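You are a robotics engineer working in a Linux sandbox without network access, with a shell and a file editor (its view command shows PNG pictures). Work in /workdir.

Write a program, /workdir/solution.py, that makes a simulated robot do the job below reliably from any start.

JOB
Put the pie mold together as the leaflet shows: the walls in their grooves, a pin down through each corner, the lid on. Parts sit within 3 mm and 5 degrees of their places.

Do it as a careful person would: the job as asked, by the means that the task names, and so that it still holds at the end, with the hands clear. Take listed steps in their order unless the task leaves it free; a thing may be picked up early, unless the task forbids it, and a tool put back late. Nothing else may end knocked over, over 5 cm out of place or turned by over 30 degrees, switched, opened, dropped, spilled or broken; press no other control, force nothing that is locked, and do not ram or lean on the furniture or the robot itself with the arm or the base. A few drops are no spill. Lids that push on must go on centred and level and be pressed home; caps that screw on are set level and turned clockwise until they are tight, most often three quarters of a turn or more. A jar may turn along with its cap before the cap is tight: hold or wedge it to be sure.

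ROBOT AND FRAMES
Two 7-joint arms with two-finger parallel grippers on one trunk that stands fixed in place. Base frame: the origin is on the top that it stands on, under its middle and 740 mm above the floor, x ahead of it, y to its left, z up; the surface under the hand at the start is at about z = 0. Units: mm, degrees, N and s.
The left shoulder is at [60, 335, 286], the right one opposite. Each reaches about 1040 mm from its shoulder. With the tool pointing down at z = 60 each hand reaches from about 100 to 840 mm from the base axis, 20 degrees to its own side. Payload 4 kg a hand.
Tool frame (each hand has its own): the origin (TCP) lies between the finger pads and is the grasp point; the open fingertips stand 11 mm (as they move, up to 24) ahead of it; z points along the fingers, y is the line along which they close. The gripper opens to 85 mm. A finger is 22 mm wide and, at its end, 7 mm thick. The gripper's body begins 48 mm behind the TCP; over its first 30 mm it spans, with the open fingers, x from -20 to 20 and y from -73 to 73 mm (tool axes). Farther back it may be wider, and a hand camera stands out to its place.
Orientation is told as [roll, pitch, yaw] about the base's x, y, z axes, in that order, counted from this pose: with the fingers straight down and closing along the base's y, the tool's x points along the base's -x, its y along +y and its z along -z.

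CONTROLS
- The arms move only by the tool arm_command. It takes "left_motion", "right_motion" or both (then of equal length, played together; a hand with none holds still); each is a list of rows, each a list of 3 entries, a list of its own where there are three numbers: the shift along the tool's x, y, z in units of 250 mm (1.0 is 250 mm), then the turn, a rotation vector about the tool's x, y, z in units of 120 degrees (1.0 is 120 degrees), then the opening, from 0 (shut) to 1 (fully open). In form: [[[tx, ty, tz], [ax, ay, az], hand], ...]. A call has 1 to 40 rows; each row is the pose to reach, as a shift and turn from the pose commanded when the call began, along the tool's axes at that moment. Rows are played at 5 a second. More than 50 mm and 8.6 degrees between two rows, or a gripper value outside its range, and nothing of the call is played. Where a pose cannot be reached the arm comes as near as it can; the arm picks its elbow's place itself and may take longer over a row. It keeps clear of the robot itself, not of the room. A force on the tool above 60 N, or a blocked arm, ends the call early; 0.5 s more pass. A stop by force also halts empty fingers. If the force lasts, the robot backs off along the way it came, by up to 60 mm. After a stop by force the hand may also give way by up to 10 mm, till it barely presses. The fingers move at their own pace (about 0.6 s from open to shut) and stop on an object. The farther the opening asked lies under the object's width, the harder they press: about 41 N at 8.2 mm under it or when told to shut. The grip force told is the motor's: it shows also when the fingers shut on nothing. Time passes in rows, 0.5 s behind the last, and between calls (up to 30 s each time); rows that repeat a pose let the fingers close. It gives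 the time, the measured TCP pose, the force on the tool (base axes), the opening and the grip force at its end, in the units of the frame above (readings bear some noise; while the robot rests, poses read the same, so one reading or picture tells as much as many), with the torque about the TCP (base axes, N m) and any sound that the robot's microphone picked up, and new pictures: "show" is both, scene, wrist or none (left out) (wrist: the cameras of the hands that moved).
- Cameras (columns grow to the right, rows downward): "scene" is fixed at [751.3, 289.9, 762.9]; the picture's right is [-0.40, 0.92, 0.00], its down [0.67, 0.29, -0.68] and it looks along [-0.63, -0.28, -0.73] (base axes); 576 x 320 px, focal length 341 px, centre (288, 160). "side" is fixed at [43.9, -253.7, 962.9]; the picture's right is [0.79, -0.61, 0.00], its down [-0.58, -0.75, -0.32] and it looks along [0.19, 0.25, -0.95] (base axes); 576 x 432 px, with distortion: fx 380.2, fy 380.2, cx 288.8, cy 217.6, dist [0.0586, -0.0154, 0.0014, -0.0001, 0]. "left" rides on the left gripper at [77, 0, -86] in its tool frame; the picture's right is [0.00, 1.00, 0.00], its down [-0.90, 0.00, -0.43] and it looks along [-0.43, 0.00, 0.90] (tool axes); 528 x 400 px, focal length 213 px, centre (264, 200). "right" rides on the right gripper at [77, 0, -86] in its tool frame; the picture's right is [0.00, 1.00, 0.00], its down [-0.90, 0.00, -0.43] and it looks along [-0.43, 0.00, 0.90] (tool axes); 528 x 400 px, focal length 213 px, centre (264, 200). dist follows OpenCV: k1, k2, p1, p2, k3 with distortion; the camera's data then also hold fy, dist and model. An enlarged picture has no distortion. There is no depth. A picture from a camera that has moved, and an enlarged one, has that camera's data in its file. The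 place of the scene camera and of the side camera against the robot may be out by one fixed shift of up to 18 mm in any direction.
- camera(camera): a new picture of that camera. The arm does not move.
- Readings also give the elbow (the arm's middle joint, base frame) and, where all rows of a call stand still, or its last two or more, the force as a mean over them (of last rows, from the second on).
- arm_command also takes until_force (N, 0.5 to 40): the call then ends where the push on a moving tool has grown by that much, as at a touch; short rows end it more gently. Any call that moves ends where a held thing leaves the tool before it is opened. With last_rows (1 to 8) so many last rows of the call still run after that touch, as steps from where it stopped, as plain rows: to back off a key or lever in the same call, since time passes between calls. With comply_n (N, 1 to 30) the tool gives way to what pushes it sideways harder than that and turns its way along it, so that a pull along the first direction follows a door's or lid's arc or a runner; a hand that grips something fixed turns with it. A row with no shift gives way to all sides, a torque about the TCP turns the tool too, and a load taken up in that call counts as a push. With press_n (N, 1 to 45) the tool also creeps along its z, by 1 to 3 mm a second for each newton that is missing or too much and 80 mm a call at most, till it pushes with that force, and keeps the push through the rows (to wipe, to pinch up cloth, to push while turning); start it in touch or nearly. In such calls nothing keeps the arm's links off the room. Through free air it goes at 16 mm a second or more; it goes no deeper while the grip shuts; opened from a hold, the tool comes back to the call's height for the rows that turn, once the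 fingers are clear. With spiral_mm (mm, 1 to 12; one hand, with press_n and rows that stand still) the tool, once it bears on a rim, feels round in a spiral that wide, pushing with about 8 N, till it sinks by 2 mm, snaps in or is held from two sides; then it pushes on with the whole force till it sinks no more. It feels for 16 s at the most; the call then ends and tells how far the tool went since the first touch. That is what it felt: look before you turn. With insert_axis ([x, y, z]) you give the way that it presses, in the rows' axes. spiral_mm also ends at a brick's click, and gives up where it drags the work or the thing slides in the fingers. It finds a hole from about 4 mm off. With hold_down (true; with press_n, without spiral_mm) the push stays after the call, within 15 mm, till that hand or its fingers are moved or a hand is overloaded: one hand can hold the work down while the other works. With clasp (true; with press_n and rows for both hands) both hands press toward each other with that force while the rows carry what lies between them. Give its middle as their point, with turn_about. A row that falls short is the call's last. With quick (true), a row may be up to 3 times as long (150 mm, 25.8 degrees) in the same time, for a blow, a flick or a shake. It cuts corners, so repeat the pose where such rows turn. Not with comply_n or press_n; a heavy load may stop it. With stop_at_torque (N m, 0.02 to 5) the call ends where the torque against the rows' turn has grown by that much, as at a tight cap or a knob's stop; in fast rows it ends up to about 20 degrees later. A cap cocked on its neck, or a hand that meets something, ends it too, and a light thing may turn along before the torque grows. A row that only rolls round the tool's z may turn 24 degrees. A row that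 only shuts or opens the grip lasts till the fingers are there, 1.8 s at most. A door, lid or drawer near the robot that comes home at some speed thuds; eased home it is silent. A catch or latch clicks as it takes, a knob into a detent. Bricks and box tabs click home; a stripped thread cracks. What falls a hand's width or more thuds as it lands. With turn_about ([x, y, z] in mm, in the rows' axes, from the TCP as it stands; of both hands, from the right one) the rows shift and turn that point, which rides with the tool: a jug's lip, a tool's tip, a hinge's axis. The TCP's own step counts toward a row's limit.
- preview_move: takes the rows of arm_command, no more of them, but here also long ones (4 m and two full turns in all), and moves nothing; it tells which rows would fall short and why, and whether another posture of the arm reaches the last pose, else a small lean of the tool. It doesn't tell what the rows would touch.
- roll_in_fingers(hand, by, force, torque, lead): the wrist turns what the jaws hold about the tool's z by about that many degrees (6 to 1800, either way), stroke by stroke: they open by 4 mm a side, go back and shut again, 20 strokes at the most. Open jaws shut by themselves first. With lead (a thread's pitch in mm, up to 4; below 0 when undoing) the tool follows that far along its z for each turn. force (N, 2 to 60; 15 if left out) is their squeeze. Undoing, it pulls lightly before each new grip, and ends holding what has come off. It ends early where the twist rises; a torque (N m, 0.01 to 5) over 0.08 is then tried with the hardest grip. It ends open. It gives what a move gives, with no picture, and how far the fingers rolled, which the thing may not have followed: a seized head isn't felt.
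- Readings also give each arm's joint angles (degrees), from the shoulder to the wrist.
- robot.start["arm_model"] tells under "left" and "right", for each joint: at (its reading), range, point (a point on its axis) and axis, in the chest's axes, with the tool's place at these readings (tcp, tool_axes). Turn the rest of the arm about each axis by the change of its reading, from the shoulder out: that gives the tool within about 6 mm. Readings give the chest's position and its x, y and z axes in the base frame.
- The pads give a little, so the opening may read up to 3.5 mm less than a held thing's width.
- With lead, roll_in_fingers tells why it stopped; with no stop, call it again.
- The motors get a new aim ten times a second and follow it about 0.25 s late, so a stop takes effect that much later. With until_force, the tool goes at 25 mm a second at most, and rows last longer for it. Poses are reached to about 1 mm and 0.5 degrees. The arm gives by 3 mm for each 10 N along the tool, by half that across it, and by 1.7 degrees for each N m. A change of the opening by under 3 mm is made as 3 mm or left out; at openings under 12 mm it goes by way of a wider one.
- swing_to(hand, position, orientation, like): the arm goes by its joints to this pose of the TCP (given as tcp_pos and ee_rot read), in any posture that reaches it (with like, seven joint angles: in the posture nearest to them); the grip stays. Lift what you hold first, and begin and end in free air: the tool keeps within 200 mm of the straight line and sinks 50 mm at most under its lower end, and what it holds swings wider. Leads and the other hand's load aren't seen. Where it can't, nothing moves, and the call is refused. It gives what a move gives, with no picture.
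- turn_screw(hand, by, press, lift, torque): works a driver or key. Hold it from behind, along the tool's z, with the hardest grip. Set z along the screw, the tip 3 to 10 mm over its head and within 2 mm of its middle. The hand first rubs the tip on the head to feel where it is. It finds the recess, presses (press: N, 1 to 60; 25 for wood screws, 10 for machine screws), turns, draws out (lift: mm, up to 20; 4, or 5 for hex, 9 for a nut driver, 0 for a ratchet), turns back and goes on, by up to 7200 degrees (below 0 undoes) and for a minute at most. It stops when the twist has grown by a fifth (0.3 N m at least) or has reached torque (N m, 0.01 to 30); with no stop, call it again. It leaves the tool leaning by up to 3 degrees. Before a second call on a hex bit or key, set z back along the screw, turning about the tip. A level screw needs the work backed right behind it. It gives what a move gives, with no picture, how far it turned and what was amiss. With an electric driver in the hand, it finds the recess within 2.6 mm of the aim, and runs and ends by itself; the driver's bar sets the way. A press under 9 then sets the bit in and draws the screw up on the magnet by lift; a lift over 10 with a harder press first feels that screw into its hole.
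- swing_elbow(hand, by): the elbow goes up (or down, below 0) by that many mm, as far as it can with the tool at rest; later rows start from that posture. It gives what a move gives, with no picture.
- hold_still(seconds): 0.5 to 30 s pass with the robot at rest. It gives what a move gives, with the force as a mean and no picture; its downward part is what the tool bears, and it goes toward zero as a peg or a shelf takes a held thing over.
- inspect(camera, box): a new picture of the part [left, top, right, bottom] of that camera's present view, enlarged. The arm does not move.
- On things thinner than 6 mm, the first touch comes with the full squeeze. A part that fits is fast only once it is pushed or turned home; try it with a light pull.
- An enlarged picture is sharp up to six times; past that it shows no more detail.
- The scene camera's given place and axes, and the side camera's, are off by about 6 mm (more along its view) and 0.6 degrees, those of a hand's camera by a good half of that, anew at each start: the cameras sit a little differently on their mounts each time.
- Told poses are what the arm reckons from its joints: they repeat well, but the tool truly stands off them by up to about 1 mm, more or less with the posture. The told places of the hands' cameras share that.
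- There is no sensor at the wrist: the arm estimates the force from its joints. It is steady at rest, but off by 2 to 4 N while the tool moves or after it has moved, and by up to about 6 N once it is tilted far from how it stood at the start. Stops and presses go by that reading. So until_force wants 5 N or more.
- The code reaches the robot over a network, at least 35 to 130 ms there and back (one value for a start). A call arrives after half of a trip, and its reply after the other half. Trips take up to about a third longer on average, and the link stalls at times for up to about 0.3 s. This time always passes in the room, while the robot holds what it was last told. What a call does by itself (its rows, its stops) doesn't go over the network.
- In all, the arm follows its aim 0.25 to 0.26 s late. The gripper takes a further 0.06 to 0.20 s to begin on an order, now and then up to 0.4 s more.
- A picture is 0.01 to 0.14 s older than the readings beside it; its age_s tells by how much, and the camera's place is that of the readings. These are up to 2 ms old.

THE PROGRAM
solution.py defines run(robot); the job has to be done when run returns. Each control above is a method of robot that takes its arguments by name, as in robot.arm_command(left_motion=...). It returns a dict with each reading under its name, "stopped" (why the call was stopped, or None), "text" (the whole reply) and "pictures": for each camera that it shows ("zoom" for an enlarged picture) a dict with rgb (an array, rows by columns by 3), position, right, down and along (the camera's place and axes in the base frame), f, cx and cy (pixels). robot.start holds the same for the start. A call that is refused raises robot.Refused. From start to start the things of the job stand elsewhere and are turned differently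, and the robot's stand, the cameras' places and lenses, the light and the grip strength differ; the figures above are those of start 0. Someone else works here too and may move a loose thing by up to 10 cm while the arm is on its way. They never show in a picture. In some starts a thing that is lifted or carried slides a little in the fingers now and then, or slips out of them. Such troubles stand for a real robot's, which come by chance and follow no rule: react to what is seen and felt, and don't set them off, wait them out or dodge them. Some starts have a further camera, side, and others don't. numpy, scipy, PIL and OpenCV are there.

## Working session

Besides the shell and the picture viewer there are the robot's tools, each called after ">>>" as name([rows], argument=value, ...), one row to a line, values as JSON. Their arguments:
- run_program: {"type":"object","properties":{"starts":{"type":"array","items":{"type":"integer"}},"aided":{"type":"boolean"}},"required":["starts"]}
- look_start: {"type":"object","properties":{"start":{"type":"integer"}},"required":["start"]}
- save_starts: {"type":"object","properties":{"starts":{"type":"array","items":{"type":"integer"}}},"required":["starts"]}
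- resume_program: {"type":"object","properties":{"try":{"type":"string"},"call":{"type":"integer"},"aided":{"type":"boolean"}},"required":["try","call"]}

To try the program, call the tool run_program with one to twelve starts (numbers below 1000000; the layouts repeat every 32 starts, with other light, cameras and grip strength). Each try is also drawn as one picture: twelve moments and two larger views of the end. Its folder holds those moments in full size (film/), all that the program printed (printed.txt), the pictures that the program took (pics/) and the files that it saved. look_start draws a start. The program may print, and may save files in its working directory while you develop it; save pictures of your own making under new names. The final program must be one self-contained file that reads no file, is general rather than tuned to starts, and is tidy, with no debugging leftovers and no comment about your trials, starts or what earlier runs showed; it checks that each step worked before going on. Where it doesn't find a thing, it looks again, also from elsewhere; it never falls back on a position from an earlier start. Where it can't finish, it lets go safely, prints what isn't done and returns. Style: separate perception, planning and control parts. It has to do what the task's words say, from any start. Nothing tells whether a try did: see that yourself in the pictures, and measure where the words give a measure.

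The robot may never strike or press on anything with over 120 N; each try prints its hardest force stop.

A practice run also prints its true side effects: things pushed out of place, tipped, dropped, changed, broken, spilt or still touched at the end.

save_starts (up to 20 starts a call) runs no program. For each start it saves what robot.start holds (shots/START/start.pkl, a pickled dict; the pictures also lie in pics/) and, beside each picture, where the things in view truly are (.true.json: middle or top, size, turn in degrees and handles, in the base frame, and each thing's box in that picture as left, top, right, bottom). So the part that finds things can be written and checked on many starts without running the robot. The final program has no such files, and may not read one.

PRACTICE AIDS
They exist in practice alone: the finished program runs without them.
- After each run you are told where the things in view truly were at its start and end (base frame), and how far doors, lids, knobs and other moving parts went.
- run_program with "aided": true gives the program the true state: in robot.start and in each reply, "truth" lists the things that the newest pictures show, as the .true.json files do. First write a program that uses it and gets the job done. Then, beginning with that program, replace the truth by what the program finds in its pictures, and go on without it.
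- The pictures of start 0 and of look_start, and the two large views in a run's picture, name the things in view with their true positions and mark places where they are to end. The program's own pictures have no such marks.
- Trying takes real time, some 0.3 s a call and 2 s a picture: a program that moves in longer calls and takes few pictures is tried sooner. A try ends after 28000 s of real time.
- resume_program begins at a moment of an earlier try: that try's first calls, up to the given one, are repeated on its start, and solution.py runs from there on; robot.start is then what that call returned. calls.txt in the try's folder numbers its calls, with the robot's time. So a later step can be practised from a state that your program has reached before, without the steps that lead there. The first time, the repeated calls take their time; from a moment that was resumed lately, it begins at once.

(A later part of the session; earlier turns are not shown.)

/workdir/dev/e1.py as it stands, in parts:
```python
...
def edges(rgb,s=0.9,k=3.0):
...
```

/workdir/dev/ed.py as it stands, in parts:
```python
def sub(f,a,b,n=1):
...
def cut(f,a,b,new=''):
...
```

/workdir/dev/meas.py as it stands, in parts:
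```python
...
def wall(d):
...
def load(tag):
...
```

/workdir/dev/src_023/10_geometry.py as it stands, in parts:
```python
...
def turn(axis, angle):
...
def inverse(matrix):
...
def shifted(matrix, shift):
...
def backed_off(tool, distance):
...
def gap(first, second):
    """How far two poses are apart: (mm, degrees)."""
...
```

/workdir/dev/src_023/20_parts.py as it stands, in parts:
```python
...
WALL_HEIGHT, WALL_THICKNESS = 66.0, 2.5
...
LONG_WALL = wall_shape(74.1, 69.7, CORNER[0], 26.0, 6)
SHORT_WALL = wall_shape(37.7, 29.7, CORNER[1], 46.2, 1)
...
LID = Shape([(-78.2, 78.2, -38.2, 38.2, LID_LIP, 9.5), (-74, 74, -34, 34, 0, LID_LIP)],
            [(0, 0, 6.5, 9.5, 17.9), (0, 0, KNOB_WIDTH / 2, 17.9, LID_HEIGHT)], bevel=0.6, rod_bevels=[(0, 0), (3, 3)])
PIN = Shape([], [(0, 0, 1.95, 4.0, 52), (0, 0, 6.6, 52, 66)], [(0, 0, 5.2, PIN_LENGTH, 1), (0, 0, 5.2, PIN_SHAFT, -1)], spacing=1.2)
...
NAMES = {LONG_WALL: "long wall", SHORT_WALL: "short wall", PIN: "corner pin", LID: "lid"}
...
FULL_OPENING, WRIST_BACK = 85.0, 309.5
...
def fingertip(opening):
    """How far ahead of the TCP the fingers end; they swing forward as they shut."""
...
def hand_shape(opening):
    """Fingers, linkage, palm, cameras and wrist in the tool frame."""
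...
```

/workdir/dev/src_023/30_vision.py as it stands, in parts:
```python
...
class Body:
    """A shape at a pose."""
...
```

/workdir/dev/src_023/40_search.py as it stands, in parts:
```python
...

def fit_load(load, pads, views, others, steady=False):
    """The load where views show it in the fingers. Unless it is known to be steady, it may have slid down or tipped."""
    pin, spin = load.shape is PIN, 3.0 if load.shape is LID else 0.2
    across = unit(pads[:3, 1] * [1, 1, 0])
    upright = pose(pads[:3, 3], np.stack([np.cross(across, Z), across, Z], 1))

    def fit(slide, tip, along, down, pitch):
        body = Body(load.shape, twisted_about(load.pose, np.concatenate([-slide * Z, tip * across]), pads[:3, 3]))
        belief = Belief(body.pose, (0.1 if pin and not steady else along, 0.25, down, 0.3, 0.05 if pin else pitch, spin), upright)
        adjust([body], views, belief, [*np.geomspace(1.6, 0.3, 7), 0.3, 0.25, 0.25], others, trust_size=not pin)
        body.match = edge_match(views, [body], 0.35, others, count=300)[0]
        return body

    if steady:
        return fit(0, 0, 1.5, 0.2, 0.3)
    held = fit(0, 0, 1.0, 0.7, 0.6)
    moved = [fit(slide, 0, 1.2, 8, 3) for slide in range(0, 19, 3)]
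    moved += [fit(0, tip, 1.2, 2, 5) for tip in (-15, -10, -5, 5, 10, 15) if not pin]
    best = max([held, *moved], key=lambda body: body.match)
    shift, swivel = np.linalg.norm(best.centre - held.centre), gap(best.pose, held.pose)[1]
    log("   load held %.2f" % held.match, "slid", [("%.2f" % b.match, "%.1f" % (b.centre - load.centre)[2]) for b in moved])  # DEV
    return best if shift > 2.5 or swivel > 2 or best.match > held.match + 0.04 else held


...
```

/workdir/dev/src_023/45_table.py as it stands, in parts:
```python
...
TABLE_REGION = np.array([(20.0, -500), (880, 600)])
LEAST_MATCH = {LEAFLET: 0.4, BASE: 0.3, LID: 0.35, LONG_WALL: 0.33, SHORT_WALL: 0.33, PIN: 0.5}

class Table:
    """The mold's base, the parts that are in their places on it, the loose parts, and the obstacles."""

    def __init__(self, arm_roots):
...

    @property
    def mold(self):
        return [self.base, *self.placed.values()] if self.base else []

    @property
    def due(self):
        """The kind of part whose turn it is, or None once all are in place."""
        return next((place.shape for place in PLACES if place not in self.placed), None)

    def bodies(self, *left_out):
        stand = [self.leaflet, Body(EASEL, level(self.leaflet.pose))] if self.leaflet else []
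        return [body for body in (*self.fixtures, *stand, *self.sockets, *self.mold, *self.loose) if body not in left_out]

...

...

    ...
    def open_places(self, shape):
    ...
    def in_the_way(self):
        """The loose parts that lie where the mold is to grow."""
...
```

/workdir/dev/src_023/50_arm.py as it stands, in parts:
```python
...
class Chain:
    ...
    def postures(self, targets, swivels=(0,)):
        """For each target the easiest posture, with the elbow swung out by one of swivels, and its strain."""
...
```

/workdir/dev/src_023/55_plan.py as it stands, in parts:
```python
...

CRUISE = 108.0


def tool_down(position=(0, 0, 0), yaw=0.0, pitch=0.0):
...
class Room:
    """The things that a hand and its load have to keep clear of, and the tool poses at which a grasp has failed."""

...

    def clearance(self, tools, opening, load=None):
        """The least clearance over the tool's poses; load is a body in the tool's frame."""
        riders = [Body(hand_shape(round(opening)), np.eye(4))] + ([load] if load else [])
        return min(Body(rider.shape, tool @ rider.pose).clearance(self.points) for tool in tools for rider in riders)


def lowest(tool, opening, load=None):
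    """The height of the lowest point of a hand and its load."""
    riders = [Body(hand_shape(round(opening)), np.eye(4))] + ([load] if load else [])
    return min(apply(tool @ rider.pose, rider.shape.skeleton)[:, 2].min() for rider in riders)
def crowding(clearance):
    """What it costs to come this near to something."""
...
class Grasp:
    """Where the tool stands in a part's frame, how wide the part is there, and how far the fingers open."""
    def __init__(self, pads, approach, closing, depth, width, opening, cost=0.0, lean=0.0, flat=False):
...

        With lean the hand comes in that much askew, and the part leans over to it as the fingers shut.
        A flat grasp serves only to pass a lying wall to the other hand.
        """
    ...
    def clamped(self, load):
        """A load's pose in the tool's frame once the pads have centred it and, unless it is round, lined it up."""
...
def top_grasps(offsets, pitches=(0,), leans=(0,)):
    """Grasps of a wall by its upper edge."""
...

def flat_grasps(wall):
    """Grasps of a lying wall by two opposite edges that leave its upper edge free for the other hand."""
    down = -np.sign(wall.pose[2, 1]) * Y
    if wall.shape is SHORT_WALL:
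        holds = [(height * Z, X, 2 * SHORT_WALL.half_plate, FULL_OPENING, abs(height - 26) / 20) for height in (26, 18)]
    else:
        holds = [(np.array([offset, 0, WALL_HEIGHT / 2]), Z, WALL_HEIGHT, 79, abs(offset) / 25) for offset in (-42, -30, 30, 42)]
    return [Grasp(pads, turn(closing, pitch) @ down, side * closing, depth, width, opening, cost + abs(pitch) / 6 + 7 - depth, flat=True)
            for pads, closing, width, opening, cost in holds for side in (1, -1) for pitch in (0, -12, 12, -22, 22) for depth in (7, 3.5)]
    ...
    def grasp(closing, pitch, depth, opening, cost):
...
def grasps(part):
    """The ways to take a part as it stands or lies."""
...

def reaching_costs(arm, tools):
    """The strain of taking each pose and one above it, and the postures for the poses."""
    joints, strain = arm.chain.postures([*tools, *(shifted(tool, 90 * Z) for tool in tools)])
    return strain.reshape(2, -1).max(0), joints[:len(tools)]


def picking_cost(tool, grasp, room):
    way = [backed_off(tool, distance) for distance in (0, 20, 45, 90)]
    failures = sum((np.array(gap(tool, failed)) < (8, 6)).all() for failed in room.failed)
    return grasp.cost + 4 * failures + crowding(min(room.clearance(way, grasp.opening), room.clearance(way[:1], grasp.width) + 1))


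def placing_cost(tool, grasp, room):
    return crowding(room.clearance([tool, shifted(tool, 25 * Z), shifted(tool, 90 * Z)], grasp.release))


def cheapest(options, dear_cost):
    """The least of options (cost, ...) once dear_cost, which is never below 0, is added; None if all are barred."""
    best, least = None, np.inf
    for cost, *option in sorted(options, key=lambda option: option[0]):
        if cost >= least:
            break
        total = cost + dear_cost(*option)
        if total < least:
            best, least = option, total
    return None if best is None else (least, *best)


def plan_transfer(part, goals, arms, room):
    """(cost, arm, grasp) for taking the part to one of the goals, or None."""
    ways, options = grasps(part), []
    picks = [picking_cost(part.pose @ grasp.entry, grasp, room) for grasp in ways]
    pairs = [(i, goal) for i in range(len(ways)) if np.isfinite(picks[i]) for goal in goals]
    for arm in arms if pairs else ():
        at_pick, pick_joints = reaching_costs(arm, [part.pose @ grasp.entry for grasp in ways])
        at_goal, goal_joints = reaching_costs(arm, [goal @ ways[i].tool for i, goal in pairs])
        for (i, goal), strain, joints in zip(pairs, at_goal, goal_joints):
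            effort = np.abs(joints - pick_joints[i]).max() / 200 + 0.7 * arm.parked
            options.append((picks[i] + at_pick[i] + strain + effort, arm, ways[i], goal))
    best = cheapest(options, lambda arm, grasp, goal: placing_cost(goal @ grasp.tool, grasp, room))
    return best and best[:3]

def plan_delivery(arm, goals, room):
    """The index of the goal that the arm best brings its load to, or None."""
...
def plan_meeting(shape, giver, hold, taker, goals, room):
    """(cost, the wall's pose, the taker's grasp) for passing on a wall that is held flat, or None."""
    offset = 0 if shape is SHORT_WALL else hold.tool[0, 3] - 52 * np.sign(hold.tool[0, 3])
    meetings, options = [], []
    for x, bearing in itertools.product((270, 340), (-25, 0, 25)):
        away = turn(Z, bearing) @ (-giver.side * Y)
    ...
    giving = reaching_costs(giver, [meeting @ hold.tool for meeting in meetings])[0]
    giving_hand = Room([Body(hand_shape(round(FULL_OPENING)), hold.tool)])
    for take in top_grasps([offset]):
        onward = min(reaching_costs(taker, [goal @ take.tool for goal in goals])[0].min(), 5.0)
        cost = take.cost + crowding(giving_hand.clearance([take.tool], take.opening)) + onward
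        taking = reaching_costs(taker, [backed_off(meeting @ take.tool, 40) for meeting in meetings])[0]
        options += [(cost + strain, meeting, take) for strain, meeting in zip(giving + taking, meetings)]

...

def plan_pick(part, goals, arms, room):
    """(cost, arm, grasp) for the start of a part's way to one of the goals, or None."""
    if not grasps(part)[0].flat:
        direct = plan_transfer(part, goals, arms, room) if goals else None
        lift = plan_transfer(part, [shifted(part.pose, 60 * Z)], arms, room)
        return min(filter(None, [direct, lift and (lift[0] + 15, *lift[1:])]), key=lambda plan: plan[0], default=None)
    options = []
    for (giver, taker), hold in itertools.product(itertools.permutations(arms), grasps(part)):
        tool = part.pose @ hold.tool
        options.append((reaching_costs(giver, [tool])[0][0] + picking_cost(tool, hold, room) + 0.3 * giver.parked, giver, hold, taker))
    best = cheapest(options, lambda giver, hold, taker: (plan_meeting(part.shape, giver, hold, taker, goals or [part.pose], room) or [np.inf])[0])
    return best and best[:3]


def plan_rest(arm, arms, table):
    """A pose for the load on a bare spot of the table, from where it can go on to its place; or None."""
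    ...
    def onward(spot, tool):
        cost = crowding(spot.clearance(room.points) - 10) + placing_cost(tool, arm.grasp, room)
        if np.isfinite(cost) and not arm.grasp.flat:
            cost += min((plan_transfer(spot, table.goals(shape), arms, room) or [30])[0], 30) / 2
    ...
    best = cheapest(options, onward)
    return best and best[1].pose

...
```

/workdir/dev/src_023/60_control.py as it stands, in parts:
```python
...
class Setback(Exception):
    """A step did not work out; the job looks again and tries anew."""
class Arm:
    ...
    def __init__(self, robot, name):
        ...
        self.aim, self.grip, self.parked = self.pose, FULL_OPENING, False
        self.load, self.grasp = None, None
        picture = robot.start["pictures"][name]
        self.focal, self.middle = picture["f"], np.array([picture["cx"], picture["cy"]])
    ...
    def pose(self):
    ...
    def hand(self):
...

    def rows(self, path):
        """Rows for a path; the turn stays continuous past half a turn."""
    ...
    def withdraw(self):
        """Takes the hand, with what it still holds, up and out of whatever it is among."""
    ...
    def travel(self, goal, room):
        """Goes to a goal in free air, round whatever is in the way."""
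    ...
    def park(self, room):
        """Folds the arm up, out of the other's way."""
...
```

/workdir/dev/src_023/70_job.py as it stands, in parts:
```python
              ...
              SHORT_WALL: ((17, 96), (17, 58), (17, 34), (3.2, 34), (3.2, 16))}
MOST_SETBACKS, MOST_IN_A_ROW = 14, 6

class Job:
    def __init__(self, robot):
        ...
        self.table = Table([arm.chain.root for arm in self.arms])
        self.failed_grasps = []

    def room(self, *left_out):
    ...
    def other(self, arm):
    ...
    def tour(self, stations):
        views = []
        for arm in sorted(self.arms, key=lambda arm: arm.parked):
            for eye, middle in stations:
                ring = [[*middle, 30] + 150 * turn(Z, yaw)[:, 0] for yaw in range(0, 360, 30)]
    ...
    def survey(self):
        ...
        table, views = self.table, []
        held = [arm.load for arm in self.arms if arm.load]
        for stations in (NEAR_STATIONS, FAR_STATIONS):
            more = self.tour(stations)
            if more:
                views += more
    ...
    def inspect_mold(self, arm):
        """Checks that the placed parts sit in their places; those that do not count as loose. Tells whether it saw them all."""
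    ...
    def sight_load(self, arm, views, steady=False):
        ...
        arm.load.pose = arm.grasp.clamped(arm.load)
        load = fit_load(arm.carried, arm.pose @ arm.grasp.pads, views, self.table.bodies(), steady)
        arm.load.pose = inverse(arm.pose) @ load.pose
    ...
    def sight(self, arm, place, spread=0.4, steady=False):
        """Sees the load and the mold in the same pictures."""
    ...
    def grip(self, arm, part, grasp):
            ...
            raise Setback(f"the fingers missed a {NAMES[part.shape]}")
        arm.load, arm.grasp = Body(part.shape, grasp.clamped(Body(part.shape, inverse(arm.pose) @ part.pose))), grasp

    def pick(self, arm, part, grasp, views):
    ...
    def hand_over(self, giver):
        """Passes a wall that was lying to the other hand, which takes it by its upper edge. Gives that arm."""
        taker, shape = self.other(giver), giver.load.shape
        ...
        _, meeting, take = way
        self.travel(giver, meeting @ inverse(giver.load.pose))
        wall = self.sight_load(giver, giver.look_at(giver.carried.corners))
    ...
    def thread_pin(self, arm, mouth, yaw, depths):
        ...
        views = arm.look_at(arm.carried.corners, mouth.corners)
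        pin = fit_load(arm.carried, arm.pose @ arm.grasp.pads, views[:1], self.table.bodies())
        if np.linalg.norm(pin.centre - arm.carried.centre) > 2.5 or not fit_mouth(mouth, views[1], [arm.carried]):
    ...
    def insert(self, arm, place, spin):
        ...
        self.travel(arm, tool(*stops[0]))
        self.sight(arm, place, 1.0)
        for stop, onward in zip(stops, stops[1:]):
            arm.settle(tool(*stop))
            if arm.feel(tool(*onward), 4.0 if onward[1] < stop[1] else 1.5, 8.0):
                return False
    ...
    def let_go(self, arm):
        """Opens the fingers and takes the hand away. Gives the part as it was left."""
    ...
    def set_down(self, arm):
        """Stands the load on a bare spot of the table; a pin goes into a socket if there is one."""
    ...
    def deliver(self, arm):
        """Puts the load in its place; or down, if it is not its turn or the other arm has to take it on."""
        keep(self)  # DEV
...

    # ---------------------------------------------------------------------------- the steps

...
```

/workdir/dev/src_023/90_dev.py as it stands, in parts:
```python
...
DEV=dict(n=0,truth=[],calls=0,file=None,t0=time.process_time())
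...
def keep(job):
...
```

```bash
cd /workdir && cat dev/ed.py && python - <<'E'
exec(open('/workdir/dev/ed.py').read())
P='55_plan.py'
sub(P,'''and the tool poses at which a grasp has failed."""''','''and the tool poses at which a step has failed."""''')
sub(P,'''        return min(Body(rider.shape, tool @ rider.pose).clearance(self.points) for tool in tools for rider in riders)
''','''        return min(Body(rider.shape, tool @ rider.pose).clearance(self.points) for tool in tools for rider in riders)

    def distrust(self, tool):
        """What it costs to try a pose once more."""
        return 4 * sum((np.array(gap(tool, failed)) < (8, 6)).all() for failed in self.failed)
''')
sub(P,'''        A flat grasp serves only to pass a lying wall to the other hand.''','''        A flat grasp serves only to shift a lying wall or to pass it to the other hand.''')
cut(P,'def flat_grasps(wall):','    return [Grasp(pads, turn(closing','''def flat_grasps(wall):
    """Grasps of a lying wall by two opposite edges."""
    down = -np.sign(wall.pose[2, 1]) * Y
    offsets = (-42, -30, 30, 42) if wall.shape is LONG_WALL else (-16, 0, 16)
    holds = [(np.array([offset, 0, WALL_HEIGHT / 2]), Z, WALL_HEIGHT, 79, abs(offset) / 25) for offset in offsets]
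    if wall.shape is SHORT_WALL:
        holds += [(height * Z, X, 2 * SHORT_WALL.half_plate, FULL_OPENING, abs(height - 26) / 20) for height in (26, 18)]
''')
cut(P,'def reaching_costs(arm, tools):','def plan_transfer(','''def reaching_costs(arm, tools):
    """The strain of coming to each pose, and the postures there. The elbow and the last joint have to keep some slack."""
    joints, strain = arm.chain.postures([*tools, *(shifted(tool, 90 * Z) for tool in tools), *(backed_off(tool, 95) for tool in tools)])
    strain[(joints[:, 3] < 14) | (np.abs(joints[:, 6]) > 166)] = np.inf
    return strain.reshape(3, -1).max(0), joints[:len(tools)]


def picking_cost(tool, grasp, room):
    way = [backed_off(tool, distance) for distance in (0, 20, 45, 90)]
    return grasp.cost + room.distrust(tool) + crowding(min(room.clearance(way, grasp.opening), room.clearance(way[:1], grasp.width) + 1))


def placing_cost(tool, grasp, room):
    return room.distrust(tool) + crowding(room.clearance([tool, shifted(tool, 25 * Z), shifted(tool, 90 * Z)], grasp.release))


def cheapest(options, dear_cost, most=np.inf):
    """The least of options (cost, ...) once dear_cost, which is never below 0, is added; None if all are barred.

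    No more than most options that are not barred are compared.
    """
    best, least = None, np.inf
    for cost, *option in sorted(options, key=lambda option: option[0]):
        if cost >= least or most == 0:
            break
        total = cost + dear_cost(*option)
        most -= int(np.isfinite(total))
        if total < least:
            best, least = option, total
    return None if best is None else (least, *best)


def plan_lifts(part, arms, room):
    """(cost, arm, grasp) for each way to pick the part up."""
    ways = [(picking_cost(part.pose @ grasp.entry, grasp, room), grasp) for grasp in grasps(part)]
    ways = [(cost, grasp) for cost, grasp in ways if np.isfinite(cost)]
    options = []
    for arm in arms if ways else ():
        strains = reaching_costs(arm, [part.pose @ grasp.entry for _, grasp in ways])[0]
        options += [(cost + strain + 0.7 * arm.parked, arm, grasp) for (cost, grasp), strain in zip(ways, strains) if np.isfinite(strain)]
    return options


''')
cut(P,'def plan_transfer(','def plan_delivery(','''def plan_transfer(part, lifts, goals, room):
    """The best of the lifts for taking the part to one of the goals in one hand, or None."""
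    options = []
    for arm in dict.fromkeys(arm for _, arm, _ in lifts):
        ways = [(cost, grasp, goal) for cost, lifter, grasp in lifts if lifter is arm for goal in goals]
        before = arm.chain.postures([part.pose @ grasp.entry for _, grasp, _ in ways[::len(goals)]])[0]
        strains, after = reaching_costs(arm, [goal @ grasp.tool for _, grasp, goal in ways])
        efforts = strains + np.abs(after - np.repeat(before, len(goals), 0)).max(1) / 200
        options += [(cost + effort, arm, grasp, goal) for (cost, grasp, goal), effort in zip(ways, efforts)]
    best = cheapest(options, lambda arm, grasp, goal: placing_cost(goal @ grasp.tool, grasp, room))
    return best and best[:3]


''')
cut(P,'def plan_pick(','def plan_rest(','''def plan_pick(part, goals, arms, room):
    """(cost, arm, grasp) for the start of a part's way to one of the goals, if need be by way of the table; or None."""
    def passing(giver, hold):
        return (plan_meeting(part.shape, giver, hold, arms[giver is arms[0]], goals, room) or [np.inf])[0]

    lifts = plan_lifts(part, arms, room)
    ways = [(cost + REGRASP, arm, grasp) for cost, arm, grasp in lifts]
    if lifts and goals:
        ways.append(cheapest(lifts, passing, 6) if lifts[0][2].flat else plan_transfer(part, lifts, goals, room))
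    return min(filter(None, ways), key=lambda way: way[0], default=None)


''')
sub(P,'CRUISE = 108.0\n','CRUISE = 108.0\nREGRASP = 15.0\n')
sub(P,'''    meetings, options = [], []
    for x, bearing''','''    giving_hand = Room([Body(hand_shape(round(FULL_OPENING)), hold.tool)])
    takes = [(take.cost + crowding(giving_hand.clearance([take.tool], take.opening)), take) for take in top_grasps([offset])]
    if np.isinf([cost for cost, _ in takes]).all():
        return None
    meetings, options = [], []
    for x, bearing''')
cut(P,'''    giving_hand = Room([Body(hand_shape(round(FULL_OPENING)), hold.tool)])
    for take in top''','''        taking = reaching''','''    for cost, take in takes:
        cost += min(reaching_costs(taker, [goal @ take.tool for goal in goals])[0].min(), 5.0)
''')
cut(P,'''        if np.isfinite(cost) and not arm.grasp.flat:''','''    return best and best[1].pose''','''        return cost + (plan_pick(spot, table.goals(shape), arms, room) or [50])[0] if np.isfinite(cost) else cost

    best = cheapest(options, onward, 16)
''')
C='60_control.py'
sub(C,'self.load, self.grasp = None, None\n','self.load, self.grasp, self.misses = None, None, 0\n')
sub(C,'''    def rows(self, path):''','''    @property
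    def bite(self):
        """How deep the load sits between the fingers."""
        cloud = self.load.cloud
        return fingertip(self.grasp.width) - cloud[np.abs(cloud[:, 0]) < 11, 2].min(initial=fingertip(self.grasp.width))

    @property
    def slides(self):
        """By how much the load may have slid since it was last seen, and still be in the fingers."""
        return np.arange(-max((self.load.pose @ self.grasp.tool)[2, 3], 0), max(self.bite, 1), 3.0)

    def rows(self, path):''')
S='40_search.py'
sub(S,'''def fit_load(load, pads, views, others, steady=False):
    """The load where views show it in the fingers. Unless it is known to be steady, it may have slid down or tipped."""
    pin, spin = load.shape is PIN, 3.0 if load.shape is LID else 0.2''','''def fit_load(load, pads, views, others, slides=()):
    """The load where views show it in the fingers. If slides are given, it may have slid down by one of them or tipped."""
    pin, spin, steady = load.shape is PIN, 3.0 if load.shape is LID else 0.2, len(slides) == 0''')
sub(S,'''for slide in range(0, 19, 3)]
''','''for slide in slides]
''')
sub(S,'''    best = max([held, *moved], key''','''    moved = [body for body in moved if (load.centre - body.centre)[2] < max(slides) + 3]
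    best = max([held, *moved], key''')
J='70_job.py'
sub(J,'views, self.table.bodies(), steady)','views, self.table.bodies(), () if steady else arm.slides)')
sub(J,'views[:1], self.table.bodies())','views[:1], self.table.bodies(), arm.slides)')
s=open('src/'+J).read().replace('failed_grasps','failed');open('src/'+J,'w').write(s)
sub(J,'MOST_SETBACKS, MOST_IN_A_ROW = 14, 6','LEAST_BITE = {LONG_WALL: 14, SHORT_WALL: 14, PIN: 0, LID: 0}\nMOST_SETBACKS, MOST_IN_A_ROW = 20, 10')
sub(J,'''        held = [arm.load for arm in self.arms if arm.load]
''','''        held = [arm.load for arm in self.arms if arm.load]
        for arm in self.arms:
            arm.park(self.room())
''')
sub(J,'for arm in sorted(self.arms, key=lambda arm: arm.parked):\n            for eye','for arm in sorted(self.arms, key=lambda arm: arm.parked):\n            for eye')
sub(J,'''        arm.load, arm.grasp = Body(part.shape, grasp.clamped(Body(part.shape, inverse(arm.pose) @ part.pose))), grasp
''','''        arm.load = Body(part.shape, grasp.clamped(Body(part.shape, inverse(arm.pose) @ part.pose)))
        arm.grasp, arm.misses = grasp, 0
''')
cut(J,'''        """Passes a wall that was lying''','''        self.travel(giver, meeting''','''        """Passes a wall that was lying to the other hand, which takes it by its upper edge. Gives the arm that then holds it."""
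        taker, shape = self.other(giver), giver.load.shape
        way = giver.misses < 2 and plan_meeting(shape, giver, giver.grasp, taker, self.table.goals(shape), self.room())
        if not way:
            return giver
        _, meeting, take = way
        giver.misses += 1
''')
sub(J,'''        self.sight(arm, place, 1.0)
''','''        self.sight(arm, place, 1.0)
        if arm.bite < LEAST_BITE[place.shape]:
            return False
''')
cut(J,'''        """Puts the load in its place; or down''','''    # ---------------------------------------------------------------------------- the steps''','''        """Puts the load in its place; or down, if it is not its turn or it has to be taken anew."""
        keep(self)  # DEV
        table, shape = self.table, arm.load.shape
        ways, goals = [(place, spin) for place in table.open_places(shape) for spin in place.turns], table.goals(shape)
        ready = shape is table.due and not table.in_the_way() and not arm.grasp.flat
        while ready and arm.misses < 4 and arm.bite >= LEAST_BITE[shape]:
            best = plan_delivery(arm, goals, self.room())
            if best is None:
                break
            self.failed.append(goals[best] @ inverse(arm.load.pose))
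            arm.misses += 1
            if (self.insert_pin if shape is PIN else self.insert)(arm, *ways[best]):
                self.failed.pop()
                table.placed[ways[best][0]] = self.let_go(arm)
                if not self.inspect_mold(arm):
                    raise Setback("a part of the mold has gone from its place")
                return
            arm.withdraw()
            if arm.misses % 2 == 0 or not arm.load:
                raise Setback(f"a {NAMES[shape]} does not go in")
        self.set_down(arm)

''')
sub('45_table.py','PIN: 0.5}','PIN: 0.43}')
E
python dev/build.py && python dev/lint.py; (time python dev/all.py $(seq 0 15)) > dev/a1.txt 2>&1 & (time python dev/all.py $(seq 16 31)) > dev/a2.txt 2>&1; wait; cat dev/a1.txt dev/a2.txt
```

```text
def sub(f,a,b,n=1):
    f='/workdir/src/'+f;s=open(f).read();assert a in s,(f,a);open(f,'w').write(s.replace(a,b,n))
def cut(f,a,b,new=''):
    "replace from marker a up to (not including) marker b"
    f='/workdir/src/'+f;s=open(f).read();i=s.index(a);j=s.index(b,i+1) if b else len(s);open(f,'w').write(s[:i]+new+s[j:])
2244 lines
undefined set()
unused ['run', 'persistent_id', 'persistent_load']
attrs {'CELL', '__dict__', 'STOREY'}
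0  []
1  ['pin@[176. 291.] t2 [6. 7. 6. 7.]']
2  []
3  ['lid@[335. -14.] t5 [inf]']
4  ['short@[ 127. -229.] t0 [7.]']
5  ['pin@[176. 290.] t2 [6. 7. 6. 7.]']
6  []
7  ['long@[258. 468.] t90 [9.]']
8  ['short@[ 104. -203.] t0 [7.]']
9  ['long@[353. 455.] t90 [8.]']
10  ['long@[321. 343.] t0 [9.]']
11  []
12  []
13  []
14  ['pin@[167. 297.] t2 [6. 7. 6. 7.]']
15  ['short@[  75. -238.] t0 [11.]', 'pin@[176. 291.] t2 [6. 7. 6. 7.]']

real	8m0.678s
user	7m55.423s
sys	0m1.912s
16  []
17  []
18  []
19  ['long@[307. 408.] t96 [9.]', 'short@[ 258. -343.] t80 [17.]']
20  []
21  []
22  []
23  ['long@[268. 482.] t90 [9.]']
24  ['short@[ 143. -246.] t80 [18.]']
25  []
26  ['pin@[176. 291.] t2 [6. 7. 6. 7.]']
27  []
28  []
29  []
30  ['pin@[176. 291.] t2 [6. 7. 6. 7.]']
31  ['short@[ 239. -265.] t72 [16.]', 'short@[ 200. -251.] t93 [19.]']

real	8m33.151s
user	8m28.734s
sys	0m1.577s
```

```bash
cd /workdir && for f in runs/*/log.txt; do awk -v f=$f '/final/{last=$4" "$6" "$7" "$8" "$9} /grip /{g=$1} /stopped.*held thing left/ && /   stopped/{ $2=""; sub(/\(.*measured one/,""); print f, last, "grip@"g, $0}' $f; done | cut -c6-220; echo; grep -hE " load (long|short|lid|pin) " runs/02[1-3]*/log.txt | python3 -c "
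import sys,re,collections
c=collections.Counter()
for l in sys.stdin:
    m=re.findall(r'\[([^\]]*)\]',l)
    if not m: continue
    v=[float(x) for x in m[-1].split()]
    if len(v)==6 and v[2]>3: c[(l.split()[3],int(v[2]//3*3))]+=1
print(sorted(c.items()))"
```

```text
015_start0/log.txt lid [ 356.1 -155.1 24.6] grip@570 571  stopped right stopped in row 5  [ 356.3 -155. 78.6] [-1.6 0.4 -2.2]
015_start10/log.txt long [294.4 305. 41.6] yaw=179.9 grip@81 84  stopped right stopped in row 1  [269.4 310.2 119.4] [ 0.2 -0.5 -0.8]
016_start10/log.txt short [ 202.9 -170.2 40.7] grip@313 316  stopped left stopped in row 5  [ 205.2 -100.4 169.8] [ 0.1 -1. -2.6]
016_start6/log.txt long [340.2 442.9 32.2] yaw=9.8 grip@76 79  stopped left stopped in row 5  [331.4 371.9 169.2] [ 1.6 1.6 -0.2]
021_start3/log.txt short [ 171.3 -280.2 32.9] grip@465 468  stopped left stopped in row 12  [ 207.6 -100.8 169. ] [-0.7 0.6 0.5]
021_start3/log.txt short [ 194.8 -145.5 41. grip@549 552  stopped left stopped in row 1  [ 198.7 -143.9 109.8] [ 1. -0.1 0.8]
021_start5/log.txt short [ 270.9 -237.4 32.7] grip@285 286  stopped left stopped in row 4  [ 270.8 -233.3 93.2] [ 0.6 0.2 -0.8]
021_start5/log.txt lid [ 307. -104.8 23.1] grip@782 785  stopped right stopped in row 5  [267.3 -16.8 145.6] [-0.5 -0.6 3.4]
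023_start24/log.txt long [357.3 372.6 32.5] yaw=173.5 grip@81 84  stopped left stopped in row 6  [322.1 281. 170. ] [-0.3 0.5 -0.3]
023_start31/log.txt long [389. 451.3 32.6] yaw=-29.6 grip@93 96  stopped left stopped in row 6  [339.1 307.7 170.2] [-0.3 2. -0.8]
023_start31/log.txt short [ 201. -251.8 11.1] grip@712 715  stopped left stopped in row 4  [ 222.7 -208. 132. ] [-1.9 0.5 0. ]

[(('long', 3), 2), (('long', 6), 4), (('long', 21), 2), (('long', 24), 3), (('long', 36), 1), (('long', 39), 2), (('long', 54), 2), (('long', 60), 1), (('long', 75), 1), (('short', 3), 10)]
```

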